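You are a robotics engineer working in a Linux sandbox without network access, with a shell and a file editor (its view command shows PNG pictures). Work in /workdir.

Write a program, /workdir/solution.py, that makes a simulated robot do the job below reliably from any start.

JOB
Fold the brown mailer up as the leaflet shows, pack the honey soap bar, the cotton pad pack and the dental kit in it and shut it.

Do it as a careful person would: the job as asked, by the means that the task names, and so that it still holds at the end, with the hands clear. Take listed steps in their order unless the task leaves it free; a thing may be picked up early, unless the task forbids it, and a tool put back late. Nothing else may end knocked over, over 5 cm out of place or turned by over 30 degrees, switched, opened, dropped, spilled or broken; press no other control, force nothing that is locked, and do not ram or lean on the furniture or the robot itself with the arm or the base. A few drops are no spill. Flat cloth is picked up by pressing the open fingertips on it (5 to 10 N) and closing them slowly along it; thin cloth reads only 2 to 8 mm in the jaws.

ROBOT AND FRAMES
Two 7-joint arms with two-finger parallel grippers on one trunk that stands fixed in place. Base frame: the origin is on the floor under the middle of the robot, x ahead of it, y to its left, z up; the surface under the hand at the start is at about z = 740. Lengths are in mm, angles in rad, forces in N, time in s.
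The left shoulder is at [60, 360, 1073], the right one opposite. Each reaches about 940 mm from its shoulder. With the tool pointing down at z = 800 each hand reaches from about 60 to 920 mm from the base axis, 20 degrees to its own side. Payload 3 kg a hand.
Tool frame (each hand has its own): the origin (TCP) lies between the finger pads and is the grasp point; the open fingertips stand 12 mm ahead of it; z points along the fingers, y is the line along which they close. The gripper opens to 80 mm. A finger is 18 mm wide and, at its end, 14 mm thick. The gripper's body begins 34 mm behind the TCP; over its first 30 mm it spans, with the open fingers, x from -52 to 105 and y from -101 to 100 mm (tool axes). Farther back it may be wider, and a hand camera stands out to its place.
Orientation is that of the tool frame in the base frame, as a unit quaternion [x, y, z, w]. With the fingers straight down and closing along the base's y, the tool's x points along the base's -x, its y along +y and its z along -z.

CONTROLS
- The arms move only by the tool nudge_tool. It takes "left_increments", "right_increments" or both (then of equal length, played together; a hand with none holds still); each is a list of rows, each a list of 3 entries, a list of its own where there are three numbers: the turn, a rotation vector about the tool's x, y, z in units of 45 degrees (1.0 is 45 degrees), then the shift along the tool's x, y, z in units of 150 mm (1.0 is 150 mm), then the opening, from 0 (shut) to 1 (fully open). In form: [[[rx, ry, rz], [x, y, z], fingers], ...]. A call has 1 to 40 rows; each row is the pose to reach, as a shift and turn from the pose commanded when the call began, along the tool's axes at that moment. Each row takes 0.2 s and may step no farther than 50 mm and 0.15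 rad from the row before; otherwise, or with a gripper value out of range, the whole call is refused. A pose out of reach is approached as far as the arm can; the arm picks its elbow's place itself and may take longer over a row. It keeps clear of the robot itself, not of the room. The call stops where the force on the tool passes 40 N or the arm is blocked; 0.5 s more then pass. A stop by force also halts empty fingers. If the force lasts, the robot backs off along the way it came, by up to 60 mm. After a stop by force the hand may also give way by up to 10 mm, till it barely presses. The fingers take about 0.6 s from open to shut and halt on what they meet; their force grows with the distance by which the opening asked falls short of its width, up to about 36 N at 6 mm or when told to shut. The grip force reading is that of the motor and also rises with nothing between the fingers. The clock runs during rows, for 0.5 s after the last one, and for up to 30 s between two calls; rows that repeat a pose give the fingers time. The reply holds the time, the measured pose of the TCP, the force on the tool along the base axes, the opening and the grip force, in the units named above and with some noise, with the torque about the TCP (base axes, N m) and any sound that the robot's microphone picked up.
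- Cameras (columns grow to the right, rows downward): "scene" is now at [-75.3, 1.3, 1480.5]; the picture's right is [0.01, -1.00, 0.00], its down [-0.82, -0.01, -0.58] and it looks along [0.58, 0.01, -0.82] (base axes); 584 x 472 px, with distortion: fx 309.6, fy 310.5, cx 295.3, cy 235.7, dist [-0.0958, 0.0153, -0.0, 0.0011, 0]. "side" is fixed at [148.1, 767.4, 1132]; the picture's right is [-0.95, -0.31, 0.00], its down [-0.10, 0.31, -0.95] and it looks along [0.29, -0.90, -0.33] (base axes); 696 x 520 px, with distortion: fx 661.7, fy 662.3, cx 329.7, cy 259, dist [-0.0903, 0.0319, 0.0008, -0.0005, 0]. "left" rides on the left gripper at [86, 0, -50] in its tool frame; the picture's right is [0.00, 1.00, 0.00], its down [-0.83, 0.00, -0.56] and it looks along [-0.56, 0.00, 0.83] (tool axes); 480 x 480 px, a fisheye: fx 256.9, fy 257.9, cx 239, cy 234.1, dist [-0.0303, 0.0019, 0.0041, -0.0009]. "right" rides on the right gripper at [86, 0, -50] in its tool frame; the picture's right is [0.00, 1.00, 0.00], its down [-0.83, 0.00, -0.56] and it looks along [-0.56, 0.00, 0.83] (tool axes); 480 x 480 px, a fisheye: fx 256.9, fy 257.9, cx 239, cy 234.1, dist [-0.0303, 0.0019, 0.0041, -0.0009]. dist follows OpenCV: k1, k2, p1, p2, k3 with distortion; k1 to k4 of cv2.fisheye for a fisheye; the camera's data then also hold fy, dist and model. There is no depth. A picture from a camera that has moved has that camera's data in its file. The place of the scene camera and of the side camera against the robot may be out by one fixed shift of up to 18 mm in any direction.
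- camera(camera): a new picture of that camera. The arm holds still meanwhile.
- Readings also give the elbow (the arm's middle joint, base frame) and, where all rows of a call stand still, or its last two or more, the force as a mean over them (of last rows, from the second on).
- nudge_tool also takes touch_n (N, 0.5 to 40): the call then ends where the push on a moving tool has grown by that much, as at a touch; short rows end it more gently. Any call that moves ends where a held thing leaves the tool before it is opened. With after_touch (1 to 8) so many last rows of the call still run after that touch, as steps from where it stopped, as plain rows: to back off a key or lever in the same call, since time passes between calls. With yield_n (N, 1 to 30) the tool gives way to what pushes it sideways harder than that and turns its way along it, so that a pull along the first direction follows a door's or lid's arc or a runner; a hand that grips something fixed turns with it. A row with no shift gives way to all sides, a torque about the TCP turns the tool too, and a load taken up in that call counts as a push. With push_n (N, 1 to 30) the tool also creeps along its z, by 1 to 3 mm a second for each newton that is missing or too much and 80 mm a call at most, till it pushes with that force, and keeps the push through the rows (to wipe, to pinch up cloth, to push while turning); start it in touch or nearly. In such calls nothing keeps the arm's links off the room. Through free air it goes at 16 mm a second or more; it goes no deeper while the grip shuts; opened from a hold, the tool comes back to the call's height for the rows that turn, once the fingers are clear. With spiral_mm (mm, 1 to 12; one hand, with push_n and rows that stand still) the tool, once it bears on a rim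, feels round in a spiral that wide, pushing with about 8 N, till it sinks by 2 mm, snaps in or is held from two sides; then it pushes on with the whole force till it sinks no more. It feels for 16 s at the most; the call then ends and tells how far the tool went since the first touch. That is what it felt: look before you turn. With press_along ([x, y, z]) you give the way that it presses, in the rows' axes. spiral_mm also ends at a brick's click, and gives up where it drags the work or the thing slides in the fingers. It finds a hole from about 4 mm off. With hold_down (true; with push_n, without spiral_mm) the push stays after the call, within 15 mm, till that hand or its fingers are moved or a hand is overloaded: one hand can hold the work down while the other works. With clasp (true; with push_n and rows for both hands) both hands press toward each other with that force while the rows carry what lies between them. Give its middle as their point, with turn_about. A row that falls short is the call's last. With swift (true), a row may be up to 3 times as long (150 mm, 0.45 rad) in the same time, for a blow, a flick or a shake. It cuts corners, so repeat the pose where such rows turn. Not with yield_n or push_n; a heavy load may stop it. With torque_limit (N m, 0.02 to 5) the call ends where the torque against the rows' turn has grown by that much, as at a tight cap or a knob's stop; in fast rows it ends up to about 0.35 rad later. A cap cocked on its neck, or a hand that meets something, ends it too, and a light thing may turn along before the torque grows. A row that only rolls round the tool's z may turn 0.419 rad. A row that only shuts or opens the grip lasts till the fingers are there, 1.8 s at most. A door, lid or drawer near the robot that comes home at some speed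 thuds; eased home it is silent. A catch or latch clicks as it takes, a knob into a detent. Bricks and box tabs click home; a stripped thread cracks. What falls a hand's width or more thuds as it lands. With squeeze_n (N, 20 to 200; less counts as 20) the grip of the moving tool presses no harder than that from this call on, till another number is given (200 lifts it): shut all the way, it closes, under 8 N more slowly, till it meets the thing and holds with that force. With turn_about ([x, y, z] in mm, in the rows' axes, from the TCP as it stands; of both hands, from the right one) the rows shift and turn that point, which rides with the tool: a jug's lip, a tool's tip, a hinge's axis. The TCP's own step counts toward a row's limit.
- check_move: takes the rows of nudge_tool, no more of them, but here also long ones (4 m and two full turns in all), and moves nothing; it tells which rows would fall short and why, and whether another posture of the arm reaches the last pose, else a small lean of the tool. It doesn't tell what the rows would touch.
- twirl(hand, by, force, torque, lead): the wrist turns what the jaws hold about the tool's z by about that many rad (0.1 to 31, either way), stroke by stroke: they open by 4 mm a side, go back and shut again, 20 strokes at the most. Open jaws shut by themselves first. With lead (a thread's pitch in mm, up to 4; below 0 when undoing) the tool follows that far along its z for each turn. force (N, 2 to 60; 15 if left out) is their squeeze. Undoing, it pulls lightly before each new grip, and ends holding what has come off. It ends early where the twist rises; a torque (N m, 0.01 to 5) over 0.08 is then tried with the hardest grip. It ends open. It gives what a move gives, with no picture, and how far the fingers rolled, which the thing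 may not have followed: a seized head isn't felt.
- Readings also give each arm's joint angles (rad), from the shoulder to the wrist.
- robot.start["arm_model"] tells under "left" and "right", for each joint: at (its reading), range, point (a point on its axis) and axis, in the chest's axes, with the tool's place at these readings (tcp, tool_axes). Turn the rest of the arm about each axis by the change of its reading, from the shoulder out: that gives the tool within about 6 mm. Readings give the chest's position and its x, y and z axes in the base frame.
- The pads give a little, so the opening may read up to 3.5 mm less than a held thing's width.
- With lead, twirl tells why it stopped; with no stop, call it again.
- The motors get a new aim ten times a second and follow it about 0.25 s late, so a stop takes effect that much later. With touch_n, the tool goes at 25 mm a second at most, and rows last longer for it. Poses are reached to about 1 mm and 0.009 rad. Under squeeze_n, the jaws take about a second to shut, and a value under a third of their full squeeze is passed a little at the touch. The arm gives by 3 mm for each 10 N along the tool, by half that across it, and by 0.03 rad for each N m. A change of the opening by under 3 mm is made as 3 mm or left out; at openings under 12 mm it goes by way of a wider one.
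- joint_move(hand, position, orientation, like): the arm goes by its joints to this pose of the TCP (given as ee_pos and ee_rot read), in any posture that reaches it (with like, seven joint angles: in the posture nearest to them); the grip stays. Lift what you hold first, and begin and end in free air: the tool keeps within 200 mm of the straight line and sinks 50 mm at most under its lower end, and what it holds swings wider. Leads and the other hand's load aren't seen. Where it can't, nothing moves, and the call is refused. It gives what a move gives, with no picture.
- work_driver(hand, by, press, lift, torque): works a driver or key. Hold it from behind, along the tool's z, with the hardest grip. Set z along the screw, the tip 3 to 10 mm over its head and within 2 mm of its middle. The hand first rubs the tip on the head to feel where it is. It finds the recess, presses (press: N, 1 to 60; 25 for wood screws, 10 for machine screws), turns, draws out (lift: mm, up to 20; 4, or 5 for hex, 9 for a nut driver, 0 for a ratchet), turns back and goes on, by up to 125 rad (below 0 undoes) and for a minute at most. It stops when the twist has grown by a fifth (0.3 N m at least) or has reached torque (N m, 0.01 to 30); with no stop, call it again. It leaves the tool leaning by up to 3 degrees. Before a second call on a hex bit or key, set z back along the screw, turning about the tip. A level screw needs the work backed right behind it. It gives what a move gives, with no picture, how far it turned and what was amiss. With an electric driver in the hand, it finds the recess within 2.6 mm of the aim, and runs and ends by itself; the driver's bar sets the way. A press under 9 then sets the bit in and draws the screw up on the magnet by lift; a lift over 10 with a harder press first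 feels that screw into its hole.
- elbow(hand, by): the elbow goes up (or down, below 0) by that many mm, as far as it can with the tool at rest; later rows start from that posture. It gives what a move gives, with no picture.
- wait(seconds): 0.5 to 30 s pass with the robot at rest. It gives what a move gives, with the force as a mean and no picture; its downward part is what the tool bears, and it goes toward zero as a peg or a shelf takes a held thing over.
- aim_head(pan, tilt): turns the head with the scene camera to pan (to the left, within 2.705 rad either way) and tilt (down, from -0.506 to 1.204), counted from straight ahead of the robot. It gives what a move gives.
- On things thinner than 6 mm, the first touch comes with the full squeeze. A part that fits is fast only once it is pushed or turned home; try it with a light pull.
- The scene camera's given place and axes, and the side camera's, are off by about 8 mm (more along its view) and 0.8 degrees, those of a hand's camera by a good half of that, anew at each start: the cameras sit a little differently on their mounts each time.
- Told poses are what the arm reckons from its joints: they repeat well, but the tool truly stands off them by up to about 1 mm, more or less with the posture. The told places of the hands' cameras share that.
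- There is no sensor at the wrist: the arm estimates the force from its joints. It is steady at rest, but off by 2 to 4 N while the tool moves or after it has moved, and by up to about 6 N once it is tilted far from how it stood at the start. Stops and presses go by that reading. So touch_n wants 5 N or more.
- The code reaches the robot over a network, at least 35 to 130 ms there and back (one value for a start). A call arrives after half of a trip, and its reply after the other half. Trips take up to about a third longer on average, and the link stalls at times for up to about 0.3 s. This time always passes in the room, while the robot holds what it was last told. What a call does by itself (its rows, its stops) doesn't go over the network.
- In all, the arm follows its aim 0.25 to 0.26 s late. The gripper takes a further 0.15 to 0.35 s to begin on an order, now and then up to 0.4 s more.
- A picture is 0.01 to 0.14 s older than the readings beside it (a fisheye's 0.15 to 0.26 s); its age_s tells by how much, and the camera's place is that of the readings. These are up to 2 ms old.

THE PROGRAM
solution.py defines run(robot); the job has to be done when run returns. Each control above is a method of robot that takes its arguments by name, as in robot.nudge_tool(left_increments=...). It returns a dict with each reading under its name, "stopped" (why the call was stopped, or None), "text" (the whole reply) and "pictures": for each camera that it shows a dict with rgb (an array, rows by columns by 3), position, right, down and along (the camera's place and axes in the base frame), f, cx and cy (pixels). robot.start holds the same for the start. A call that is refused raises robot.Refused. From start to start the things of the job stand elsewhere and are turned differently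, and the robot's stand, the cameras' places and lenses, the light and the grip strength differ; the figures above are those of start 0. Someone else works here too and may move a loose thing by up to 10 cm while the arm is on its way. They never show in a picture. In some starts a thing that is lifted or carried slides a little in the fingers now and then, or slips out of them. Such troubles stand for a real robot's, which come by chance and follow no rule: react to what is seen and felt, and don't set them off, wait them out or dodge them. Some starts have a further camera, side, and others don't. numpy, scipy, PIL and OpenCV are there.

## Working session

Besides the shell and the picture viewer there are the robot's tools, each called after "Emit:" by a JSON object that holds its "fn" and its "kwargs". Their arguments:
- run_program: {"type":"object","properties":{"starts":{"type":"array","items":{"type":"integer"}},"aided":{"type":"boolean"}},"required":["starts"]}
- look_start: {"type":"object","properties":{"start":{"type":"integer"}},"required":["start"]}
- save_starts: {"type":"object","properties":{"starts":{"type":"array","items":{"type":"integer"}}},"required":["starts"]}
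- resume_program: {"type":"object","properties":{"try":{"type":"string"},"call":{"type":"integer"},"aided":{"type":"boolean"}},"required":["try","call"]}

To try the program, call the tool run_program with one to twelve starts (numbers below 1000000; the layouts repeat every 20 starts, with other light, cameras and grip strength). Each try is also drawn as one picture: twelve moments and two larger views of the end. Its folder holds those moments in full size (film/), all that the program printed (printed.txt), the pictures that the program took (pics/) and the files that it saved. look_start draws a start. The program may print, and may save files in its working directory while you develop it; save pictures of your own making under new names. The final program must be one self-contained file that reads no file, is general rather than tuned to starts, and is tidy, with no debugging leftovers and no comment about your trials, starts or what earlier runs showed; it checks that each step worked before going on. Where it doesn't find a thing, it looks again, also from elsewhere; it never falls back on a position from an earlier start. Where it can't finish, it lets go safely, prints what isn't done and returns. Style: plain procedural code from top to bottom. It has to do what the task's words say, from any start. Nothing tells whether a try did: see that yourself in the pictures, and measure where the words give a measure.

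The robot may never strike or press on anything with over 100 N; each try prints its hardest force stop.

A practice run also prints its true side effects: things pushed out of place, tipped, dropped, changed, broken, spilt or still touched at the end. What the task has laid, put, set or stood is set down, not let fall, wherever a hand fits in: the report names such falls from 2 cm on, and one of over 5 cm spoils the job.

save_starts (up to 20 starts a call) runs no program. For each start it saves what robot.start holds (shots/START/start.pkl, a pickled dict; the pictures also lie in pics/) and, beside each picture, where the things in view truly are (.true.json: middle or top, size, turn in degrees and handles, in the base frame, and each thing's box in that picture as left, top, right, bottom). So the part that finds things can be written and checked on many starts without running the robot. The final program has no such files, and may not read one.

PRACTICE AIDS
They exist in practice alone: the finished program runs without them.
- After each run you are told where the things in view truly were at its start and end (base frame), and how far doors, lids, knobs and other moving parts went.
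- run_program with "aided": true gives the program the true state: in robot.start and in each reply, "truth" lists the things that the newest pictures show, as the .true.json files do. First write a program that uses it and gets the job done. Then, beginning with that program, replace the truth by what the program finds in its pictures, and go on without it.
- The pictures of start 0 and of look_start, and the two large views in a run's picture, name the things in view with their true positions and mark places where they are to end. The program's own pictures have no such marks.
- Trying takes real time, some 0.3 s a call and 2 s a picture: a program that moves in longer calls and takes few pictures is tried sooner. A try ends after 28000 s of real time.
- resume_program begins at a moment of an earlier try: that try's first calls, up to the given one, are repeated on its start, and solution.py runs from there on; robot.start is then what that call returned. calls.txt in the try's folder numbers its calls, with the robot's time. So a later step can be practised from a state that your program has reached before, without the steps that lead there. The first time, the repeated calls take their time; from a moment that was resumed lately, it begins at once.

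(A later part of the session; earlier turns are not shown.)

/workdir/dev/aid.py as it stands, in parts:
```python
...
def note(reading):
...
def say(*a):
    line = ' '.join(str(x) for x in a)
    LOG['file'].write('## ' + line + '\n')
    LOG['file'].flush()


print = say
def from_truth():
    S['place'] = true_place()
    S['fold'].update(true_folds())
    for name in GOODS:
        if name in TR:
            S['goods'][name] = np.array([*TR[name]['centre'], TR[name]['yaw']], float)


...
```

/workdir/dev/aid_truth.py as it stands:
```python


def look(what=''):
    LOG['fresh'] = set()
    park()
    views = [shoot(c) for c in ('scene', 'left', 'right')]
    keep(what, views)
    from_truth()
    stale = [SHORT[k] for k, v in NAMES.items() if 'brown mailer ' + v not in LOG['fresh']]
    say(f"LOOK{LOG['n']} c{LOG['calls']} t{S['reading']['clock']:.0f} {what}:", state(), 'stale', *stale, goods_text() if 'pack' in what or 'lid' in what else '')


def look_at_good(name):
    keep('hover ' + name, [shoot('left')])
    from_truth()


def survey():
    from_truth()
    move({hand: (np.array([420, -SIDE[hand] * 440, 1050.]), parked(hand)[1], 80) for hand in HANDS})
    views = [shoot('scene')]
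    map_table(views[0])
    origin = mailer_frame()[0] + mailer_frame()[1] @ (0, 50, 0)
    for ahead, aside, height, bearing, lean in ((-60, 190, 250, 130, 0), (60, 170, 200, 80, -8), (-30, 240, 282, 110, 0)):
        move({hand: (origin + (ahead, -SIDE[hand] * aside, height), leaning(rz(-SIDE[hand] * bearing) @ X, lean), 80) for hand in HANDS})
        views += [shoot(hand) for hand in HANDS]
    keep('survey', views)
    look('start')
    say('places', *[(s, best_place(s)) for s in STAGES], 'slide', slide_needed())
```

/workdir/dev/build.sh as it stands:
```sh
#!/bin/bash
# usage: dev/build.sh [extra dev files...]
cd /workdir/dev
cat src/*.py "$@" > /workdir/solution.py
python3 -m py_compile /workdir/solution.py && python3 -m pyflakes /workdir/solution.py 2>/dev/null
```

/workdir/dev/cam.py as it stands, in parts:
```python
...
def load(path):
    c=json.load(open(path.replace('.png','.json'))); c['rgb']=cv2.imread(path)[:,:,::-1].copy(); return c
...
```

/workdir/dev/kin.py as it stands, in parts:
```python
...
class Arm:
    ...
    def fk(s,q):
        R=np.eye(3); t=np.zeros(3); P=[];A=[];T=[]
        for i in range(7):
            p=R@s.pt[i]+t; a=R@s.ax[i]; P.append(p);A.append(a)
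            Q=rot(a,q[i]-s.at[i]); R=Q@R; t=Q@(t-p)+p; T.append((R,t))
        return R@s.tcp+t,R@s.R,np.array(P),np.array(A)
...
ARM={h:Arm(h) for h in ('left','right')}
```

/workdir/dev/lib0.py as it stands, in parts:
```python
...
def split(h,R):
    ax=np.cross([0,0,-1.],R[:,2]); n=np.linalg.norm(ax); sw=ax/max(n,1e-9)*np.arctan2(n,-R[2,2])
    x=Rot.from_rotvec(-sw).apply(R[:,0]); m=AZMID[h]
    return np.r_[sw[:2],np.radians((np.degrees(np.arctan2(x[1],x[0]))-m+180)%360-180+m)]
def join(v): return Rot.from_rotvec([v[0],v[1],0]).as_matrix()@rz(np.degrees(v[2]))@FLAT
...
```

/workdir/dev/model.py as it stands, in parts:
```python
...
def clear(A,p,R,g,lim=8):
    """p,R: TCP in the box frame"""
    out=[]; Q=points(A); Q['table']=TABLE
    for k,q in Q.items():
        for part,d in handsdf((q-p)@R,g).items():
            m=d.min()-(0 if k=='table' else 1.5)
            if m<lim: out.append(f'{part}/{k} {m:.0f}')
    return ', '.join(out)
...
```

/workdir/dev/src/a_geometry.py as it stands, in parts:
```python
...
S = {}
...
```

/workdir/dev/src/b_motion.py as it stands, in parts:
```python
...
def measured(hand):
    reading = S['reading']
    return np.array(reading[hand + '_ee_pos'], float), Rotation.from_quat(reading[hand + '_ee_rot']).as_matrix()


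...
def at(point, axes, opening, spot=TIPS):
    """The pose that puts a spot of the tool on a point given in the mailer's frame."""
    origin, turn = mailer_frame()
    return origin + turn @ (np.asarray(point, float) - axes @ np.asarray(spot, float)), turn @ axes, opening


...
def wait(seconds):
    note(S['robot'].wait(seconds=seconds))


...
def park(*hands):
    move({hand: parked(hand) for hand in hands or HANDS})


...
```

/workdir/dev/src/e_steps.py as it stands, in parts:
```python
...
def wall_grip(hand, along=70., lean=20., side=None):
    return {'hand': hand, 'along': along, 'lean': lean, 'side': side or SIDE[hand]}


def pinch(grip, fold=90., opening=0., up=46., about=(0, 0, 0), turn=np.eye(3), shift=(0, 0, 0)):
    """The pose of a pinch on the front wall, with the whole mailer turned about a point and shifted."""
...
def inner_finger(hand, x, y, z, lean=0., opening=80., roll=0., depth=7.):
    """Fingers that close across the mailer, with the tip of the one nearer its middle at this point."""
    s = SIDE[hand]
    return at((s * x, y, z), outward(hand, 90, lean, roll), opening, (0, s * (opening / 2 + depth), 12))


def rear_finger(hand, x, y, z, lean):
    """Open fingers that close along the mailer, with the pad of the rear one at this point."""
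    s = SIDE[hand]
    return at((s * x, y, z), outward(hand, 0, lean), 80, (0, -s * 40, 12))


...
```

```bash
cd /workdir
cat dev/kin.py; python3 - <<'E'
import pickle,numpy as np
d=pickle.load(open('shots/18/start.pkl','rb'))
for h in ('left','right'):
    m=d['arm_model'][h]
    print(h, m if h=='left' else [j['range'] for j in m['joints']] if 'joints' in m else m)
E
```

```text
import numpy as np, pickle
from scipy.spatial.transform import Rotation as Rot
M=pickle.load(open('/workdir/shots/0/start.pkl','rb'))['arm_model']
def rot(a,t):
    K=np.array([[0,-a[2],a[1]],[a[2],0,-a[0]],[-a[1],a[0],0]]); return np.eye(3)+np.sin(t)*K+(1-np.cos(t))*K@K
class Arm:
    def __init__(s,h):
        m=M[h]; s.h=h; s.at=np.array(m['at']); s.lo,s.hi=np.array(m['range']).T
        s.pt=np.array(m['point'])+[0,0,1073]; s.ax=np.array(m['axis']); s.ax/=np.linalg.norm(s.ax,axis=1)[:,None]
        s.tcp=np.array(m['tcp'])+[0,0,1073]; s.R=np.array(m['tool_axes']).T
    def fk(s,q):
        R=np.eye(3); t=np.zeros(3); P=[];A=[];T=[]
        for i in range(7):
            p=R@s.pt[i]+t; a=R@s.ax[i]; P.append(p);A.append(a)
            Q=rot(a,q[i]-s.at[i]); R=Q@R; t=Q@(t-p)+p; T.append((R,t))
        return R@s.tcp+t,R@s.R,np.array(P),np.array(A)
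    def ik(s,p,R,q,it=40,pull=0.15):
        q=q.copy(); mid=(s.lo+s.hi)/2; half=(s.hi-s.lo)/2
        for k in range(it):
            x,Rx,P,A=s.fk(q); e=np.r_[(p-x)/300,Rot.from_matrix(R@Rx.T).as_rotvec()]
            J=np.vstack([np.cross(A,x-P).T/300,A.T]); Ji=J.T@np.linalg.inv(J@J.T+1e-4*np.eye(6))
            u=(q-mid)/half; g=-u**7*3-np.array([0,0,.3*q[2],0,0,0,0])
            dq=Ji@e+(np.eye(7)-Ji@J)@g*pull*(k<it-4)
            q=np.clip(q+dq*min(1,0.3/(abs(dq).max()+1e-9)),s.lo,s.hi)
        x,Rx,_,_=s.fk(q)
        return q,np.linalg.norm(p-x)+300*Rot.from_matrix(R@Rx.T).magnitude()
    def margin(s,q): return np.minimum(q-s.lo,s.hi-q)
    def solve(s,p,R):
        best=None
        for q7 in (-2.8,-0.8,1.2):
            q=s.at.copy(); q[6]=q7
            q,e=s.ik(p,R,q)
            sc=s.margin(q).min()-e
            if best is None or sc>best[0]: best=(sc,q,e)
        return best[1:]
ARM={h:Arm(h) for h in ('left','right')}
left {'at': [0.22201, 0.02967, 0.09687, 2.17276, -0.00524, 0.93829, 0.32184], 'range': [[-2.86234, 2.86234], [-1.72788, 1.72788], [-2.86234, 2.86234], [0.10472, 3.03687], [-2.86234, 2.86234], [-0.57596, 3.12414], [-3.64774, 2.07694]], 'point': [[60.0, 360.0, 0.0], [60.0, 360.0, 0.0], [69.1, 357.9, 315.9], [147.5, 332.1, 313.4], [487.9, 219.2, 153.3], [487.9, 219.2, 153.3], [571.5, 191.5, 46.4]], 'axis': [[0.0, 0.0, -1.0], [0.2203, 0.9754, 0.0], [-0.0289, 0.0065, -0.9996], [0.3135, 0.9496, -0.0029], [-0.766, 0.2546, 0.5903], [0.3164, 0.9486, 0.0014], [-0.0014, -0.001, 1.0]], 'slides': [False, False, False, False, False, False, False], 'tcp': [571.7, 191.6, -53.6], 'tool_axes': [[-1.0, 0.0001, -0.0014], [0.0001, 1.0, 0.001], [0.0014, 0.001, -1.0]]}
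right {'at': [0.10629, 0.02618, 0.09041, 2.30925, -0.00367, 0.80652, 0.19897], 'range': [[-2.86234, 2.86234], [-1.72788, 1.72788], [-2.86234, 2.86234], [0.10472, 3.03687], [-2.86234, 2.86234], [-0.57596, 3.12414], [-3.64774, 2.07694]], 'point': [[60.0, -360.0, 0.0], [60.0, -360.0, 0.0], [68.2, -359.1, 315.9], [149.1, -343.0, 313.7], [476.8, -277.2, 107.4], [476.8, -277.2, 107.4], [563.0, -259.8, 0.4]], 'axis': [[0.0, 0.0, 1.0], [-0.1061, 0.9944, 0.0], [0.0261, 0.0028, 0.9997], [-0.1954, 0.9807, 0.0024], [0.7074, 0.1426, -0.6923], [-0.1979, 0.9802, -0.0002], [-0.0003, -0.0003, -1.0]], 'slides': [False, False, False, False, False, False, False], 'tcp': [563.0, -259.8, -99.6], 'tool_axes': [[-1.0, -0.0002, 0.0003], [-0.0002, 1.0, -0.0003], [-0.0003, -0.0003, -1.0]]}
```

```bash
cd /workdir; cat > dev/dry.py <<'E'
"""dry run: records the rows of all steps with nominal fold angles"""
import sys; sys.path[:0]=['/workdir','/workdir/dev']
import numpy as np, glob
src=''.join(open(f).read() for f in sorted(glob.glob('/workdir/dev/src/*.py')))
G={}; exec(src,G); S=G['S']
REC=[]; cur=['']
def move(ways,step=45.,**o):
    rows=G['rows_through']({h:w if isinstance(w,list) else [w] for h,w in ways.items()},step)
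    fn=sys._getframe(1).f_code.co_name
    for i in range(len(next(iter(rows.values())))):
        S['aim'].update({h:rows[h][i] for h in rows}); REC.append((cur[0],fn,dict(S['aim']),S['place'].copy(),dict(S['fold']),list(rows)))
    return False
W={'w':3}
G.update(move=move,wait=lambda s:None,touch_down=lambda h,r:move({h:G['shifted'](h,(0,0,-5))}),hold_down=lambda h,p,s=0:move({h:G['shifted'](h,(0,0,-11))}),
 width=lambda h:W['w'],give=lambda h:np.array([0,-3.5,0]),measured=lambda h:S['aim'][h][:2],look_at_good=lambda n:None,
 route=lambda a,b,o:G['between']([a,[b[0],b[1],a[2]+G['wrap'](b[2]-a[2])]],8))
def play(start,places,goods):
    REC.clear(); G['best_place']=lambda s:np.array(places[s],float)
    S.update(place=np.array(start,float),table=740.,fold=dict.fromkeys(G['PANELS'],0.),clicks=0,locked=set(),carrying=False,goods={n:np.array(g,float) for n,g in zip(G['GOODS'],goods)})
    S['aim']={h:G['parked'](h) for h in G['HANDS']}; f=S['fold']
    def do(name,after={},**k):
        cur[0]=name+' '+' '.join(v.split()[-1] for v in k.values()); G[name](0,**k); S['table']=740.; f.update(after); G['park']()
    do('fold_front_wall',{'front':69})
    if abs(G['wrap'](start[2]+90))>40: do('turn_mailer')
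    do('fold_back_wall',{'back':66})
    for h in ('right','left'): do('fold_ears',{h+' front ear':94,h+' back ear':94},hand=h)
    for h in ('right','left'):
        do('crease_side',{h+' wall':30},hand=h); do('fold_side',{h+' wall':90,h+' top':82,h+' inner':97,'front':87,'back':87},hand=h); S['locked'].add(h)
    do('bend_lid_back',{'lid':-41,'tuck':55})
    for n in G['GOODS']:
        W['w']=G['GOODS'][n][n==G['KIT']]; do('pack',name=n)
    W['w']=3
    do('move_mailer',stage='lid')
    for h in ('right','left'): do('fold_wing',{h+' wing':93},hand=h)
    do('raise_lid',{'lid':-7,'tuck':69}); do('shut_lid',{'lid':86,'tuck':92}); do('press_lid')
    return list(REC)
CASES={18:((505,-161,-86),dict(swing=(450,-170,-86),sides=(490,-170,-86),packing=(440,-140,-86),lid=(440,-120,-86)),[(500,195,753,-99),(578,167,752,-106),(648,143,752,-112)]),
 2:((403,-296,-85),dict(swing=(430,-270,-86),sides=(490,-260,-86),packing=(420,-230,-86),lid=(440,-130,-86)),[(520,83,753,-85),(439,83,752,-90),(360,83,752,-90)]),
 7:((587,-199,142),dict(swing=(450,-230,-86),sides=(510,-230,-86),packing=(450,-200,-86),lid=(450,-120,-86)),[(510,235,753,-20),(482,159,752,-20),(455,85,752,-20)])}
E
cat > dev/t_elbow.py <<'E'
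import sys; sys.path.insert(0,'/workdir/dev')
from dry import *
from kin import *
def swivel(a,q):
    x,R,P,A=a.fk(q); n=P[4]-P[0]; n/=np.linalg.norm(n); e=P[3]-P[0]; up=np.array([0,0,1.])-n*n[2]; up/=np.linalg.norm(up)
    return np.degrees(np.arctan2(e@np.cross(n,up),e@up))*(1 if a.h=='right' else -1)
def ik(a,p,R,q,psi):
    for k in range(8):
        x,Rx,P,A=a.fk(q); e=np.r_[(p-x)/300,Rot.from_matrix(R@Rx.T).as_rotvec()]
        J=np.vstack([np.cross(A,x-P).T/300,A.T]); Ji=J.T@np.linalg.inv(J@J.T+1e-4*np.eye(6))
        n=np.linalg.svd(J)[2][-1]; s0=swivel(a,q); d=(swivel(a,q+1e-3*n)-s0)/1e-3
        dq=Ji@e+n*np.clip((psi-s0)*d/(d*d+25),-.2,.2)
        q=q+dq*min(1,0.3/(abs(dq).max()+1e-9))
        if abs(dq).max()<0.02: break
    return q,np.linalg.norm(e[:3])*300
rec=play(*CASES[int(sys.argv[1])])
for psi in map(float,sys.argv[2:]):
  for h in ('left','right'):
    a=ARM[h]; q=a.at.copy(); out={}
    for _ in range(10): q,e=ik(a,*rec[0][2][h][:2],q,psi)
    print(h,psi,'park',np.round(q,2),np.round(a.fk(q)[2][3]))
    for r in rec[::2]:
        if h not in r[5]: continue
        q,e=ik(a,*r[2][h][:2],q,psi); out.setdefault(r[0],[]).append(np.r_[q,e])
    for k,v in out.items():
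        v=np.array(v); lo,hi=v.min(0),v.max(0)
        bad=[f'q{j+1} {lo[j]:.1f}..{hi[j]:.1f}' for j in range(7) if lo[j]<a.lo[j]+.25 or hi[j]>a.hi[j]-.25 or (j==5 and lo[j]<.25)]
        if bad: print('   ',k,*bad)
E
python3 dev/t_elbow.py 18 0 30 50
```

```text
Traceback (most recent call last):
  File "/workdir/dev/t_elbow.py", line 16, in <module>
    rec=play(*CASES[int(sys.argv[1])])
  File "/workdir/dev/dry.py", line 31, in play
    W['w']=G['GOODS'][n][n==G['KIT']]; do('pack',name=n)
                                       ~~^^^^^^^^^^^^^^^
TypeError: play.<locals>.do() got multiple values for argument 'name'
```

```bash
cd /workdir; sed -i "s/def do(name,after={},\*\*k):/def do(name,after={},\/,**k):/" dev/dry.py; python3 dev/t_elbow.py 18 0 30 50
```

```text
left 0.0 park [ 0.61 -0.03  0.04  2.29  0.    0.89 -0.45] [ 117.  317. 1392.]
    fold_front_wall  q7 -0.6..2.0
    fold_back_wall  q6 -0.0..0.9
    fold_ears right q6 -0.1..0.9
    fold_ears left q6 0.1..0.9
    crease_side left q6 0.2..1.0
    bend_lid_back  q6 0.1..0.9
    pack bar q6 0.1..0.9
    move_mailer lid q6 0.2..0.9
    raise_lid  q7 -0.6..2.4
right 0.0 park [-0.1  -0.33  0.    2.56 -0.    0.91 -1.32] [  35. -358. 1399.]
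    fold_ears right q4 2.0..2.9 q5 -0.0..3.2 q6 -1.0..0.9 q7 -4.5..0.1
    fold_ears left q5 3.1..5.0 q6 -1.0..-0.1 q7 -6.8..-4.5
    crease_side right q5 2.3..4.2 q6 -1.0..-0.3 q7 -6.1..-3.3
    fold_side right q5 3.1..4.3 q6 -1.0..-0.1 q7 -6.0..-3.0
    crease_side left q5 3.1..3.1 q6 -1.0..-1.0 q7 -4.5..-4.5
    fold_side left q5 3.1..4.0 q6 -1.0..-0.5 q7 -5.6..-4.5
    bend_lid_back  q5 3.0..3.1 q6 -1.1..-0.6 q7 -4.5..-4.3
    pack bar q5 3.1..3.1 q6 -0.9..-0.9 q7 -4.5..-4.4
    pack pack q5 3.1..3.1 q6 -0.9..-0.9 q7 -4.5..-4.4
    pack kit q5 3.1..3.1 q6 -0.9..-0.9 q7 -4.5..-4.4
    move_mailer lid q5 3.1..3.1 q6 -0.9..-0.9 q7 -4.4..-4.4
    fold_wing right q5 3.1..4.5 q6 -1.9..-0.9 q7 -5.3..-4.4
    fold_wing left q5 3.1..3.3 q6 -1.4..-0.9 q7 -4.5..-4.3
    raise_lid  q5 3.1..3.2 q6 -1.5..-0.7 q7 -4.4..-4.2
    shut_lid  q4 0.5..2.8 q5 0.9..3.6 q6 -2.0..-0.3 q7 -4.4..-1.6
    press_lid  q5 3.1..3.1 q6 -0.9..-0.6 q7 -4.4..-2.6
left 30.0 park [ 2.2  -0.5  -1.48  2.25 -0.59  1.03 -0.02] [ 211.  428. 1354.]
    fold_front_wall  q1 2.1..3.6 q7 -0.2..2.2
    fold_back_wall  q1 2.1..3.2 q6 0.2..1.0
    fold_ears right q1 2.1..3.2 q6 0.2..1.1
    fold_ears left q1 2.1..3.2 q6 0.1..1.1 q7 -0.8..1.9
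    fold_side right q1 2.1..3.3
    crease_side left q1 2.1..3.4 q6 -0.5..1.2
    fold_side left q1 2.0..3.2
    bend_lid_back  q1 1.7..3.2 q6 0.2..1.0
    pack bar q1 1.7..3.4
    pack pack q1 1.8..3.4
    pack kit q1 1.8..3.3
    move_mailer lid q1 1.6..3.2
    fold_wing right q1 1.7..3.4
    fold_wing left q1 1.5..2.8
    raise_lid  q1 1.6..3.5 q7 -0.2..2.4
right 30.0 park [ 0.91 -0.58 -0.97  2.53 -0.55  1.04 -0.89] [  31. -509. 1362.]
    fold_front_wall  q1 0.9..2.8
    fold_back_wall  q1 0.8..2.6
    fold_ears right q4 2.3..2.8
    fold_ears left q4 2.6..2.9 q6 -0.2..1.0
    crease_side right q4 2.6..2.8 q6 0.2..1.0
    fold_side right q4 2.5..2.9 q6 0.2..1.0
    fold_side left q6 0.2..1.0
    fold_wing left q1 0.7..2.7
    raise_lid  q1 0.7..2.7
    shut_lid  q1 0.7..2.9 q4 1.6..2.8
left 50.0 park [ 2.27 -0.83 -1.45  2.22 -0.89  1.23  0.17] [ 267.  481. 1295.]
    fold_front_wall  q1 2.2..3.3 q7 -0.0..2.2
    fold_back_wall  q1 2.2..3.0
    fold_ears right q1 2.2..2.9
    fold_ears left q1 2.2..2.9 q7 -0.3..1.9
    fold_side right q1 2.2..3.0
    crease_side left q1 2.4..4.1 q2 -1.8..-0.8 q4 -0.7..2.2 q5 -7.2..-0.9 q6 -1.8..1.3 q7 0.0..3.4
    fold_side left q1 3.2..3.9 q2 -1.7..-1.1 q4 -1.0..-0.0 q5 -7.2..-7.0 q6 -1.6..-1.1 q7 2.8..4.1
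    bend_lid_back  q1 3.3..3.8 q2 -1.5..-1.0 q4 -1.0..-0.5 q5 -7.1..-7.0 q6 -1.6..-0.9 q7 2.6..2.9
    pack bar q1 2.7..4.5 q2 -1.7..-0.8 q3 0.9..4.7 q4 -1.1..2.0 q5 -10.4..-7.1 q6 -1.7..-1.1 q7 3.2..4.4
    pack pack q1 2.7..3.8 q3 4.0..4.7 q5 -10.6..-10.3 q6 -1.3..-0.9 q7 3.3..4.9
    pack kit q1 2.7..4.0 q2 -1.8..-0.9 q3 4.1..7.4 q4 -1.3..1.8 q5 -13.6..-10.0 q6 -1.6..-1.2 q7 1.4..2.9
    move_mailer lid q1 3.3..3.9 q3 7.2..7.4 q4 -1.0..-0.6 q5 -13.4..-13.4 q6 -1.6..-1.1 q7 2.8..2.9
    fold_wing right q1 3.3..4.1 q3 7.2..8.1 q4 -1.0..0.4 q5 -14.4..-13.4 q6 -1.8..-1.6 q7 2.1..2.9
    fold_wing left q1 2.7..3.3 q2 -1.7..-0.9 q3 7.1..7.4 q4 -1.1..-0.7 q5 -13.4..-11.8 q6 -1.6..-0.8 q7 1.7..2.9
    raise_lid  q1 3.3..4.3 q2 -1.6..-0.9 q3 7.1..7.4 q4 -1.1..-0.6 q5 -14.2..-13.4 q6 -1.6..-1.3 q7 2.9..5.1
    shut_lid  q1 3.3..3.3 q3 7.4..7.4 q4 -1.0..-1.0 q5 -13.4..-13.4 q6 -1.6..-1.6 q7 2.9..2.9
    press_lid  q1 3.3..3.3 q3 7.4..7.4 q4 -1.0..-1.0 q5 -13.4..-13.4 q6 -1.6..-1.6 q7 2.9..2.9
right 50.0 park [ 1.17 -0.87 -1.15  2.5  -0.83  1.24 -0.68] [  42. -592. 1302.]
    fold_ears left q4 2.5..2.8
    fold_side right q4 2.4..2.9
    shut_lid  q1 1.0..2.7
```

```bash
cd /workdir; for c in 18 2; do python3 dev/t_elbow.py $c -40 -20 | awk '/^left/{p=1} /^right/{p=0} p'; python3 dev/t_elbow.py $c 50 | awk '/^left/{p=0} /^right/{p=1} p'; done
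cat > dev/x.py <<'E'

import time
def fold_box():
    pass
def q(tag,h='right'):
    r=S['reading']; say(tag,h,np.round(r[h+'_joint angles'],2).tolist(),r[h+'_elbow'],r[h+'_wrist_force'])
def survey():
    say('wall',time.time())
    from_truth(); S['table']=800.; S['place']=np.array([490,-170,-86.]); S['fold'].update(front=69,back=66)
    park(); q('park')
    position, axes, _ = S['aim']['right']
    note(S['robot'].joint_move(hand='right', position=position.tolist(), like=[1.17,-.87,-1.15,2.5,-.83,1.24,-.68], orientation=Rotation.from_matrix(axes).as_quat().tolist()))
    S['aim']['right'] = (*measured('right'), 80); q('out')
    park('right'); q('park')
    move({'right':inner_finger('right',134,-85,32)}); q('a')
    move({'right':rear_finger('right',139,85,40,28)}); q('b')
    move({'right':inner_finger('right',168,70,36,24)}); q('c')
    move({'right':pinch(wall_grip('right'),78,56)}); q('d')
    wait(5); q('w')
    park('right'); q('park')
    note(S['robot'].elbow(hand='left',by=-60)); q('elbow','left')
    move({'left':pinch(wall_grip('left'),78,56)}); q('d','left')
    park('left'); q('park','left')
    say('wall',time.time())
    raise ValueError
E
dev/build.sh aid.py aid_truth.py x.py
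```

```text
left -40.0 park [-0.95 -0.66  1.47  2.24  0.75  1.12 -0.98] [  17.  160. 1327.]
    raise_lid  q6 0.2..1.1
left -20.0 park [-0.86 -0.33  1.46  2.27  0.41  0.95 -0.75] [  61.  235. 1375.]
    fold_front_wall  q3 1.3..2.7
    fold_back_wall  q3 1.3..2.6 q6 0.2..1.0
    fold_ears right q6 0.2..1.0
    fold_ears left q3 1.3..2.6 q6 -0.0..1.0
    fold_side right q3 1.3..2.6
    crease_side left q3 1.3..2.6
    fold_side left q3 1.3..2.6
    pack bar q3 0.9..2.6
    pack pack q3 0.9..2.7
    pack kit q3 0.9..2.7
    fold_wing right q3 0.8..2.6
    raise_lid  q7 -0.9..2.2
right 50.0 park [ 1.17 -0.87 -1.15  2.5  -0.83  1.24 -0.68] [  42. -592. 1302.]
    fold_ears left q4 2.5..2.8
    fold_side right q4 2.4..2.9
    shut_lid  q1 1.0..2.7
left -40.0 park [ 2.39  0.66 -1.58  2.14  0.75  1.13 -0.65] [ -26.  168. 1322.]
    raise_lid  q1 2.1..2.7 q6 0.2..1.1
left -20.0 park [ 2.37  0.33 -1.47  2.18  0.41  0.97 -0.42] [  37.  223. 1369.]
    fold_back_wall  q6 0.2..1.0
    fold_ears right q6 0.2..1.0
    fold_ears left q6 0.1..1.0
    bend_lid_back  q1 1.5..2.8
    pack bar q1 1.2..2.7
    pack pack q1 1.4..2.7
    pack kit q1 1.5..2.8
    move_mailer lid q1 1.6..2.9
    fold_wing right q1 1.1..2.9
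    fold_wing left q1 0.8..2.9
    raise_lid  q1 1.7..3.0 q7 -0.9..2.2
    shut_lid  q1 2.9..2.9
    press_lid  q1 2.9..2.9
right 50.0 park [ 0.54 -0.95 -0.99  2.67 -0.79  1.25 -1.09] [-101. -537. 1295.]
    fold_ears left q4 2.5..2.9
    crease_side right q4 2.5..2.8
    fold_side right q4 2.3..2.9
    shut_lid  q1 1.0..2.6
```

Emit:
{"fn": "run_program", "kwargs": {"starts": [18,2], "aided": true}}

```text
start 18: the program ran to its end; ended at 38 s after 12 calls; force stops 0; side effects: none; picture: runs/064_start18/film.png
truly, at the start (base frame, mm): brown mailer middle [505.0, -161.0, 741.0], turned -86.0 degrees; honey soap bar middle [500.0, 195.0, 753.0], turned -99.0 degrees; brown mailer inside top [509.0, -160.0, 743.0], turned -86.0 degrees; cotton pad pack middle [578.0, 167.0, 752.0], turned -106.0 degrees; dental kit middle [648.0, 143.0, 752.0], turned -112.0 degrees; brown mailer right back ear middle [603.0, -274.0, 741.0], turned to 0.0 degrees (shut 90.0, open 0.0); brown mailer right outer wall middle [515.0, -291.0, 741.0], turned to -0.0 degrees (shut 90.0, open 0.0); brown mailer right wall top middle [518.0, -327.0, 741.0], turned to 0.0 degrees (shut 90.0, open 0.0); brown mailer back wall middle [595.0, -154.0, 741.0], turned to -0.0 degrees (shut 90.0, open 0.0); brown mailer right inner wall middle [520.0, -362.0, 741.0], turned to 0.0 degrees (shut 90.0, open 0.0); brown mailer right lid wing middle [692.0, -258.0, 741.0], turned to 0.0 degrees (shut 90.0, open 0.0); brown mailer right front ear middle [426.0, -288.0, 741.0], turned to -0.0 degrees (shut 90.0, open 0.0); welcome goods tray middle [571.0, 170.0, 744.0], turned -109.0 degrees; brown mailer lid middle [683.0, -147.0, 741.0], turned to -0.0 degrees (shut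 90.0, open 0.0); brown mailer front wall middle [415.0, -168.0, 741.0], turned to 0.0 degrees (shut 90.0, open 0.0); brown mailer left back ear middle [584.0, -34.0, 741.0], turned to 0.0 degrees (shut 90.0, open 0.0)
truly, at the end (base frame, mm): brown mailer middle [505.0, -161.0, 741.0], turned -86.0 degrees; honey soap bar middle [500.0, 195.0, 753.0], turned -99.0 degrees; brown mailer inside top [509.0, -160.0, 743.0], turned -86.0 degrees; cotton pad pack middle [578.0, 167.0, 752.0], turned -106.0 degrees; dental kit middle [648.0, 143.0, 752.0], turned -112.0 degrees; brown mailer left inner wall middle [489.0, 41.0, 741.0], turned to 0.0 degrees (shut 90.0, open 0.0); brown mailer left wall top middle [492.0, 6.0, 741.0], turned to 0.0 degrees (shut 90.0, open 0.0); brown mailer right inner wall middle [520.0, -362.0, 741.0], turned to 0.0 degrees (shut 90.0, open 0.0); brown mailer right wall top middle [518.0, -327.0, 741.0], turned to 0.0 degrees (shut 90.0, open 0.0); brown mailer left outer wall middle [495.0, -30.0, 741.0], turned to -0.0 degrees (shut 90.0, open 0.0); brown mailer right front ear middle [426.0, -288.0, 741.0], turned to -0.0 degrees (shut 90.0, open 0.0); brown mailer left front ear middle [407.0, -47.0, 741.0], turned to -0.0 degrees (shut 90.0, open 0.0); brown mailer right outer wall middle [515.0, -291.0, 741.0], turned to -0.0 degrees (shut 90.0, open 0.0); welcome goods tray middle [571.0, 170.0, 744.0], turned -109.0 degrees; brown mailer left back ear middle [584.0, -34.0, 741.0], turned to 0.0 degrees (shut 90.0, open 0.0); brown mailer right back ear middle [603.0, -274.0, 741.0], turned to 0.0 degrees (shut 90.0, open 0.0)
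truly, parts that move: brown mailer right back ear turns from 90 (shut) to 0 (open) degrees: 0 at the start, 0 to 0 on the way, 0 at the end; brown mailer right outer wall turns from 90 (shut) to 0 (open) degrees: -0 at the start, -0 to -0 on the way, -0 at the end; brown mailer right wall top turns from 90 (shut) to 0 (open) degrees: 0 at the start, 0 to 0 on the way, 0 at the end; brown mailer back wall turns from 90 (shut) to 0 (open) degrees: -0 at the start, -0 to -0 on the way, -0 at the end; brown mailer right inner wall turns from 90 (shut) to 0 (open) degrees: 0 at the start, 0 to 0 on the way, 0 at the end; brown mailer right lid wing turns from 90 (shut) to 0 (open) degrees: 0 at the start, 0 to 0 on the way, 0 at the end; brown mailer right front ear turns from 90 (shut) to 0 (open) degrees: -0 at the start, -0 to -0 on the way, -0 at the end; brown mailer lid turns from 90 (shut) to 0 (open) degrees: -0 at the start, -0 to -0 on the way, -0 at the end

start 2: the program ran to its end; ended at 38 s after 12 calls; force stops 0; side effects: none; picture: runs/064_start2/film.png
truly, at the start (base frame, mm): brown mailer middle [403.0, -296.0, 741.0], turned -85.0 degrees; honey soap bar middle [514.0, 89.0, 753.0], turned 104.0 degrees; brown mailer inside top [407.0, -296.0, 743.0], turned -85.0 degrees; cotton pad pack middle [431.0, 82.0, 752.0], turned 98.0 degrees; dental kit middle [357.0, 77.0, 752.0], turned 92.0 degrees; welcome goods tray middle [439.0, 83.0, 744.0], turned 94.0 degrees; brown mailer right outer wall middle [415.0, -427.0, 741.0], turned to -0.0 degrees (shut 90.0, open 0.0); brown mailer right wall top middle [418.0, -463.0, 741.0], turned to 0.0 degrees (shut 90.0, open 0.0); brown mailer right back ear middle [502.0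, -408.0, 741.0], turned to 0.0 degrees (shut 90.0, open 0.0); brown mailer right front ear middle [326.0, -425.0, 741.0], turned to -0.0 degrees (shut 90.0, open 0.0); brown mailer back wall middle [492.0, -288.0, 741.0], turned to -0.0 degrees (shut 90.0, open 0.0); brown mailer front wall middle [313.0, -305.0, 741.0], turned to 0.0 degrees (shut 90.0, open 0.0); brown mailer right inner wall middle [422.0, -498.0, 741.0], turned to 0.0 degrees (shut 90.0, open 0.0); brown mailer left inner wall middle [384.0, -95.0, 741.0], turned to 0.0 degrees (shut 90.0, open 0.0); brown mailer left wall top middle [387.0, -130.0, 741.0], turned to 0.0 degrees (shut 90.0, open 0.0); brown mailer right lid wing middle [591.0, -390.0, 741.0], turned to 0.0 degrees (shut 90.0, open 0.0)
truly, at the end (base frame, mm): brown mailer middle [403.0, -296.0, 741.0], turned -85.0 degrees; honey soap bar middle [514.0, 89.0, 753.0], turned 104.0 degrees; brown mailer inside top [407.0, -296.0, 743.0], turned -85.0 degrees; cotton pad pack middle [431.0, 82.0, 752.0], turned 98.0 degrees; dental kit middle [357.0, 77.0, 752.0], turned 92.0 degrees; welcome goods tray middle [439.0, 83.0, 744.0], turned 94.0 degrees; brown mailer right back ear middle [502.0, -408.0, 741.0], turned to 0.0 degrees (shut 90.0, open 0.0); brown mailer right outer wall middle [415.0, -427.0, 741.0], turned to -0.0 degrees (shut 90.0, open 0.0); brown mailer right wall top middle [418.0, -463.0, 741.0], turned to 0.0 degrees (shut 90.0, open 0.0); brown mailer right inner wall middle [422.0, -498.0, 741.0], turned to 0.0 degrees (shut 90.0, open 0.0); brown mailer back wall middle [492.0, -288.0, 741.0], turned to -0.0 degrees (shut 90.0, open 0.0); brown mailer right lid wing middle [591.0, -390.0, 741.0], turned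 to 0.0 degrees (shut 90.0, open 0.0); brown mailer right front ear middle [326.0, -425.0, 741.0], turned to -0.0 degrees (shut 90.0, open 0.0); brown mailer lid middle [580.0, -280.0, 741.0], turned to -0.0 degrees (shut 90.0, open 0.0); brown mailer front wall middle [313.0, -305.0, 741.0], turned to 0.0 degrees (shut 90.0, open 0.0); brown mailer left inner wall middle [384.0, -95.0, 741.0], turned to 0.0 degrees (shut 90.0, open 0.0)
truly, parts that move: brown mailer right outer wall turns from 90 (shut) to 0 (open) degrees: -0 at the start, -0 to -0 on the way, -0 at the end; brown mailer right wall top turns from 90 (shut) to 0 (open) degrees: 0 at the start, 0 to 0 on the way, 0 at the end; brown mailer right back ear turns from 90 (shut) to 0 (open) degrees: 0 at the start, 0 to 0 on the way, 0 at the end; brown mailer right front ear turns from 90 (shut) to 0 (open) degrees: -0 at the start, -0 to -0 on the way, -0 at the end; brown mailer back wall turns from 90 (shut) to 0 (open) degrees: -0 at the start, -0 to -0 on the way, -0 at the end; brown mailer front wall turns from 90 (shut) to 0 (open) degrees: 0 at the start, 0 to 0 on the way, 0 at the end; brown mailer right inner wall turns from 90 (shut) to 0 (open) degrees: 0 at the start, 0 to 0 on the way, 0 at the end; brown mailer left inner wall turns from 90 (shut) to 0 (open) degrees: 0 at the start, 0 to 0 on the way, 0 at the end
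```

```bash
cd /workdir; grep -E '^## [a-z]|!!' runs/064*/log.txt | cut -c1-200; grep wall runs/065*/log.txt; ls -l --time-style=full-iso runs/06[45]*/film.png
```

```text
runs/064_start18/log.txt:## wall 1798500368.1191278
runs/064_start18/log.txt:## park right [0.08, -0.46, -0.18, 2.5, -0.09, 1.09, -1.26] [-7.0, -380.1, 1392.1] [-0.8, 0.7, 0.6]
runs/064_start18/log.txt:## out right [1.09, -0.93, -1.0, 2.44, -0.76, 1.4, -0.71] [17.0, -593.9, 1296.8] [-2.0, -1.1, 1.0]
runs/064_start18/log.txt:## park right [1.09, -0.93, -1.0, 2.44, -0.76, 1.4, -0.71] [15.9, -594.0, 1297.1] [-2.1, -0.6, 0.7]
runs/064_start18/log.txt:## a right [1.43, -0.3, -1.6, 2.81, -0.76, 0.44, 0.47] [128.0, -466.0, 1374.0] [-0.7, 0.0, 1.5]
runs/064_start18/log.txt:## b right [1.71, -1.13, -1.85, 2.35, -0.91, 0.79, -1.14] [180.0, -641.0, 1188.1] [-0.4, -1.3, -0.6]
runs/064_start18/log.txt:## c right [2.13, -0.47, -2.38, 2.4, -1.57, 0.14, 1.1] [212.0, -495.9, 1328.0] [-0.7, 0.5, 0.5]
runs/064_start18/log.txt:## d right [1.74, -0.64, -1.92, 2.76, -1.34, 0.2, -0.63] [173.0, -554.9, 1309.0] [0.5, -1.6, 1.2]
runs/064_start18/log.txt:## w right [1.74, -0.64, -1.92, 2.76, -1.34, 0.2, -0.63] [173.0, -554.9, 1309.0] [0.4, -1.4, 1.3]
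runs/064_start18/log.txt:## park right [1.0, -0.84, -0.95, 2.46, -0.68, 1.32, -0.78] [6.0, -568.1, 1319.0] [-0.2, 1.0, 0.3]
runs/064_start18/log.txt:## elbow left [-0.8, -0.66, 1.23, 2.19, 0.66, 1.28, -1.09] [-4.1, 181.0, 1338.9] [2.0, -1.2, -1.0]
runs/064_start18/log.txt:## d left [-1.18, -0.74, 2.18, 2.18, 1.53, 0.48, -1.69] [30.0, 104.1, 1273.9] [2.1, -1.0, -0.6]
runs/064_start18/log.txt:## park left [-0.79, -0.64, 1.23, 2.19, 0.64, 1.27, -1.08] [-1.9, 186.0, 1342.1] [1.7, -0.4, -2.6]
runs/064_start18/log.txt:## wall 1798500397.5145793
runs/064_start2/log.txt:## wall 1798500368.8232446
runs/064_start2/log.txt:## park right [0.18, -0.47, -0.28, 2.5, -0.14, 1.1, -1.23] [-7.0, -395.1, 1391.0] [-1.5, -1.9, -1.0]
runs/064_start2/log.txt:## out right [1.06, -0.9, -0.98, 2.45, -0.73, 1.37, -0.74] [12.9, -585.0, 1305.0] [-0.2, -2.6, -0.9]
runs/064_start2/log.txt:## park right [1.06, -0.9, -0.98, 2.45, -0.73, 1.37, -0.73] [13.1, -584.1, 1306.0] [-0.2, -2.0, -1.1]
runs/064_start2/log.txt:## a right [1.42, -0.22, -1.57, 2.83, -0.63, 0.38, 0.38] [131.0, -441.9, 1381.0] [-0.8, -2.5, -0.5]
runs/064_start2/log.txt:## b right [1.74, -1.06, -1.87, 2.35, -0.85, 0.75, -1.17] [185.1, -631.0, 1205.0] [-2.4, -2.8, -1.3]
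runs/064_start2/log.txt:## c right [2.23, -0.44, -2.48, 2.4, -1.55, 0.1, 1.12] [217.9, -480.9, 1332.2] [-1.4, -2.7, 0.4]
runs/064_start2/log.txt:## d right [1.75, -0.64, -1.93, 2.76, -1.33, 0.2, -0.63] [173.9, -554.2, 1309.0] [0.1, -0.4, -2.1]
runs/064_start2/log.txt:## w right [1.75, -0.64, -1.93, 2.76, -1.33, 0.2, -0.63] [173.9, -554.2, 1309.0] [0.1, -0.2, -2.2]
runs/064_start2/log.txt:## park right [0.99, -0.83, -0.95, 2.46, -0.66, 1.32, -0.78] [6.2, -565.2, 1321.0] [0.2, -1.2, -1.8]
runs/064_start2/log.txt:## elbow left [-0.81, -0.67, 1.24, 2.19, 0.66, 1.28, -1.1] [-5.0, 178.0, 1336.8] [-0.7, 1.2, -0.5]
runs/064_start2/log.txt:## d left [-1.18, -0.75, 2.17, 2.18, 1.52, 0.48, -1.67] [28.1, 103.0, 1272.0] [1.2, 0.3, -0.1]
runs/064_start2/log.txt:## park left [-0.8, -0.65, 1.23, 2.19, 0.65, 1.27, -1.09] [-3.1, 184.0, 1340.9] [-1.0, 1.3, -1.4]
runs/064_start2/log.txt:## wall 1798500397.584424
-rw-r--r-- 1 agent agent 1206359 1970-01-01 00:00:00.000000000 +0000 runs/064_start18/film.png
-rw-r--r-- 1 agent agent 1085521 1970-01-01 00:00:00.000000000 +0000 runs/064_start2/film.pnggrep: runs/065*/log.txt: No such file or directory
```

```bash
cd /workdir
cat > dev/t_elbow.py <<'E'
import sys; sys.path.insert(0,'/workdir/dev')
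from dry import *
from kin import *
def swivel(a,q):
    x,R,P,A=a.fk(q); n=P[4]-P[0]; n/=np.linalg.norm(n); e=P[3]-P[0]; up=np.array([0,0,1.])-n*n[2]; up/=np.linalg.norm(up)
    return np.degrees(np.arctan2(e@np.cross(n,up),e@up))*(1 if a.h=='right' else -1)
def ik(a,p,R,q,psi=None):
    for k in range(8):
        x,Rx,P,A=a.fk(q); e=np.r_[(p-x)/300,Rot.from_matrix(R@Rx.T).as_rotvec()]
        J=np.vstack([np.cross(A,x-P).T/300,A.T]); Ji=J.T@np.linalg.inv(J@J.T+1e-4*np.eye(6)); dq=Ji@e
        if psi is not None:
            n=np.linalg.svd(J)[2][-1]; s0=swivel(a,q); d=(swivel(a,q+1e-3*n)-s0)/1e-3
            dq=dq+n*np.clip((psi-s0)*d/(d*d+25),-.2,.2)
        q=q+dq*min(1,0.3/(abs(dq).max()+1e-9))
        if abs(dq).max()<0.1 and psi is None: break
    return q
if __name__=='__main__':
  if sys.argv[1]=='val':
    S.update(table=800.,place=np.array([490,-170,-86.])); S['aim']={h:G['parked'](h) for h in G['HANDS']}
    q=np.array([1.09,-0.93,-1.0,2.44,-0.76,1.4,-0.71]); a=ARM['right']
    for p in (G['inner_finger']('right',134,-85,32),G['rear_finger']('right',139,85,40,28),G['inner_finger']('right',168,70,36,24),G['pinch'](G['wall_grip']('right'),78,56),G['parked']('right')):
        for r in G['rows_through']({'right':[p]},20)['right']: q=ik(a,*r[:2],q)
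        S['aim']['right']=p; print(np.round(q,2))
    sys.exit()
  h=sys.argv[1]; a=ARM[h]
  for case in map(int,sys.argv[2].split(',')):
   rec=play(*CASES[case])
   for psi in map(float,sys.argv[3:]):
    out={}; last=None; text=''
    for r in rec:
        if r[0]!=last:
            last=r[0]; q=a.at.copy() if psi==0 else np.array({'left':[-.9,.8,1.7,2.2,-.9,1.2,.2],'right':[1.1,-.9,-1,2.4,-.8,1.4,-.7]}[h])
            for _ in range(6): q=ik(a,*r[2][h][:2],q,psi)
            if not out: text=f'{h} case {case} psi {psi} {np.round(q,2)}'
        if h not in r[5]: continue
        q=ik(a,*r[2][h][:2],q); out.setdefault(r[0],[]).append(q)
    for k,v in out.items():
        v=np.array(v); lo,hi=v.min(0),v.max(0)
        bad=[f'q{j+1} {lo[j]:.1f}..{hi[j]:.1f}' for j in range(7) if lo[j]<a.lo[j]+.1 or hi[j]>a.hi[j]-.1 or (j==5 and lo[j]<.2)]
        if bad: text+=f'\n    {k} '+' '.join(bad)
    print(text)
E
python3 dev/t_elbow.py val; python3 dev/t_elbow.py right 18 0 50 70 & python3 dev/t_elbow.py left 18 0 50 70 > /tmp/l.txt; wait; cat /tmp/l.txt
```

```text
[ 1.44 -0.31 -1.61  2.81 -0.78  0.44  0.49]
[ 1.71 -1.13 -1.85  2.35 -0.92  0.8  -1.13]
[ 2.2  -0.45 -2.45  2.4  -1.56  0.11  1.11]
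[ 1.75 -0.62 -1.93  2.77 -1.31  0.19 -0.65]
[ 0.99 -0.83 -0.95  2.46 -0.66  1.32 -0.79]
right case 18 psi 0.0 [-0.1  -0.33  0.    2.56 -0.    0.91 -1.32]
    fold_ears right q6 -0.4..1.0
    fold_side right q6 0.2..1.0
    shut_lid  q6 0.1..1.7
right case 18 psi 50.0 [ 1.17 -0.87 -1.15  2.5  -0.83  1.24 -0.68]
    fold_ears right q1 1.0..2.9 q3 -3.1..-1.1 q6 -0.1..1.2
    fold_ears left q6 0.1..1.2
    crease_side right q1 1.1..2.9 q3 -2.9..-1.1
    fold_side right q6 0.1..1.1
right case 18 psi 70.0 [ 1.33 -1.18 -1.2   2.46 -1.05  1.49 -0.52]
    fold_back_wall  q2 -1.7..-1.2
    fold_wing right q2 -1.9..-1.2
left case 18 psi 0.0 [ 0.64 -0.03  0.    2.29  0.    0.89 -0.45]
    fold_back_wall  q6 -0.1..0.9
    fold_ears right q6 -0.1..0.9
    fold_ears left q6 -0.0..0.9
    crease_side left q6 -0.4..1.0
    bend_lid_back  q6 -0.0..0.9
    pack bar q6 0.1..0.9
    raise_lid  q7 -0.6..2.4
left case 18 psi 50.0 [-0.88  0.83  1.69  2.22 -0.89  1.23  0.17]
    fold_front_wall  q7 -0.1..2.2
    crease_side left q6 0.1..1.3
    fold_wing left q2 0.9..1.9 q6 -0.1..1.2
    raise_lid  q6 0.2..1.3
left case 18 psi 70.0 [-0.81  1.15  1.76  2.19 -1.12  1.47  0.3 ]
    fold_front_wall  q7 0.1..2.2
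    crease_side left q2 1.1..1.6
    fold_wing left q2 1.2..2.2
    raise_lid  q7 0.2..2.4
```

```bash
cd /workdir; python3 - <<'E'
p='dev/t_elbow.py'; s=open(p).read()
s=s[:s.index("    for k,v in out.items():")]+"""    for k,v in out.items():
        v=np.array(v); lo,hi=v.min(0),v.max(0); el=np.array([a.fk(q)[2][3] for q in v[::4]])
        bad=[f'q{j+1}!{lo[j]:.1f}..{hi[j]:.1f}' for j in range(7) if lo[j]<a.lo[j]+.1 or hi[j]>a.hi[j]-.1]
        if len(v)>30: text+=f" | {k.replace('fold_','')[:12]} {lo[5]:.2f} {' '.join(bad)}"+(f" z{el[:,2].min():.0f}" if el[:,2].min()<1080 else '')
    print(text)
"""
open(p,'w').write(s)
E
python3 dev/t_elbow.py right 18,2,7 65 & python3 dev/t_elbow.py left 18,2,7 0 60 > /tmp/l.txt; wait; cat /tmp/l.txt
```

```text
right case 18 psi 65.0 [ 1.29 -1.1  -1.2   2.47 -1.    1.42 -0.56] | front_wall  1.40  z1074 | back_wall  1.43  z1044 | ears right 0.68  | ears left 0.68  | crease_side  0.71  z1069 | side right 0.64  | side left 0.77  | bend_lid_bac 0.87  | wing right 0.75 q2!-1.8..-1.1 z966 | wing left 1.18  | raise_lid  1.02  | shut_lid  0.77  | press_lid  0.53 
right case 2 psi 65.0 [ 0.7  -1.16 -1.07  2.64 -0.95  1.43 -0.97] | front_wall  1.40  | back_wall  1.33  z1079 | ears right 0.66  | ears left 0.74  | crease_side  0.83  z1072 | side right 0.71  | side left 0.84  | bend_lid_bac 0.82  | wing right 0.76 q2!-1.8..-1.1 z971 | wing left 1.17  | raise_lid  1.01  | shut_lid  0.75  | press_lid  0.51 
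right case 7 psi 65.0 [ 1.49 -1.06 -1.36  2.2  -1.04  1.43 -0.66] | front_wall  0.60  | turn_mailer  0.47 q4!1.8..3.0 | back_wall  1.38  z1061 | ears right 0.68  z1076 | ears left 0.73  | crease_side  0.83  z1060 | side right 0.72  | side left 0.84  | bend_lid_bac 0.87  | pack bar 1.43  | pack pack 1.43  | wing right 0.76 q2!-1.9..-1.1 z965 | wing left 1.20  | raise_lid  1.04  | shut_lid  0.79  | press_lid  0.57 
left case 18 psi 0.0 [ 0.64 -0.03  0.    2.29  0.    0.89 -0.45] | front_wall  0.32  | back_wall  -0.14  | ears right -0.14  | ears left -0.03  | side right 0.49  | crease_side  -0.39  | side left 0.21  | bend_lid_bac -0.02  | pack bar 0.14  | pack pack 0.28  | pack kit 0.35  | move_mailer  0.20  | wing right 0.91  | wing left 0.72  | raise_lid  0.53 q7!-0.6..2.4
left case 18 psi 60.0 [-0.84  0.99  1.72  2.2  -1.01  1.35  0.25] | front_wall  0.92 q7!0.1..2.2 | back_wall  0.66  z1072 | ears right 0.69  | ears left 0.54  | side right 0.91  | crease_side  0.24  | side left 0.65  | bend_lid_bac 0.67  | pack bar 0.84  | pack pack 0.77  | pack kit 1.08  z1072 | move_mailer  0.82  | wing right 1.30  | wing left 0.08 q2!1.0..2.1 z896 | raise_lid  0.80 q7!0.1..2.4
left case 2 psi 0.0 [ 0.96  0.04  0.    2.19 -0.    0.91 -0.13] | front_wall  0.64  | back_wall  0.02  | ears right 0.01  | ears left 0.03  | side right 0.64  | crease_side  -0.38  | side left 0.30  | bend_lid_bac 0.05  | pack bar 0.28  | pack pack 0.16  | pack kit 0.26  | move_mailer  0.22  | wing right 0.91  | wing left 0.71  | raise_lid  0.55 q7!-0.6..2.4
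left case 2 psi 60.0 [-0.44  0.99  1.67  2.11 -1.02  1.35  0.55] | front_wall  1.04 q7!0.4..2.2 | back_wall  0.71  z1054 | ears right 0.75  | ears left 0.58  | side right 1.01  | crease_side  0.25  z1077 | side left 0.71  | bend_lid_bac 0.71  | pack bar 0.87  | pack pack 0.80  | pack kit 0.79  | move_mailer  0.84  | wing right 1.30  | wing left 0.07 q2!1.0..2.1 z895 | raise_lid  0.85 q7!0.1..2.4
left case 7 psi 0.0 [ 0.59  0.25  0.    1.91  0.    0.97 -0.76] | front_wall  0.89  | back_wall  -0.08  | ears right -0.02  | ears left 0.05  | side right 0.61  | crease_side  -0.33  | side left 0.31  | bend_lid_bac 0.06  | pack bar 0.24  | pack pack 0.25  | pack kit -1.32 q6!-1.3..0.8 q7!-0.4..2.5 z1071 | move_mailer  0.22  | wing right 0.91  | wing left 0.73  | raise_lid  0.53 q7!-0.6..2.4
left case 7 psi 60.0 [-0.57  1.    1.52  1.84 -1.02  1.38 -0.15] | front_wall  1.20 q2!1.0..1.7 z1029 | back_wall  0.70  z1060 | ears right 0.73  | ears left 0.59  | side right 0.99  | crease_side  0.24  z1074 | side left 0.71  | bend_lid_bac 0.70  | pack bar 0.71 q7!0.2..2.4 | pack pack 0.69 q7!0.2..2.6 | pack kit 0.80  | move_mailer  0.84  | wing right 1.31  | wing left 0.11 q2!1.0..2.1 z897 | raise_lid  0.83 q7!0.1..2.4
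```

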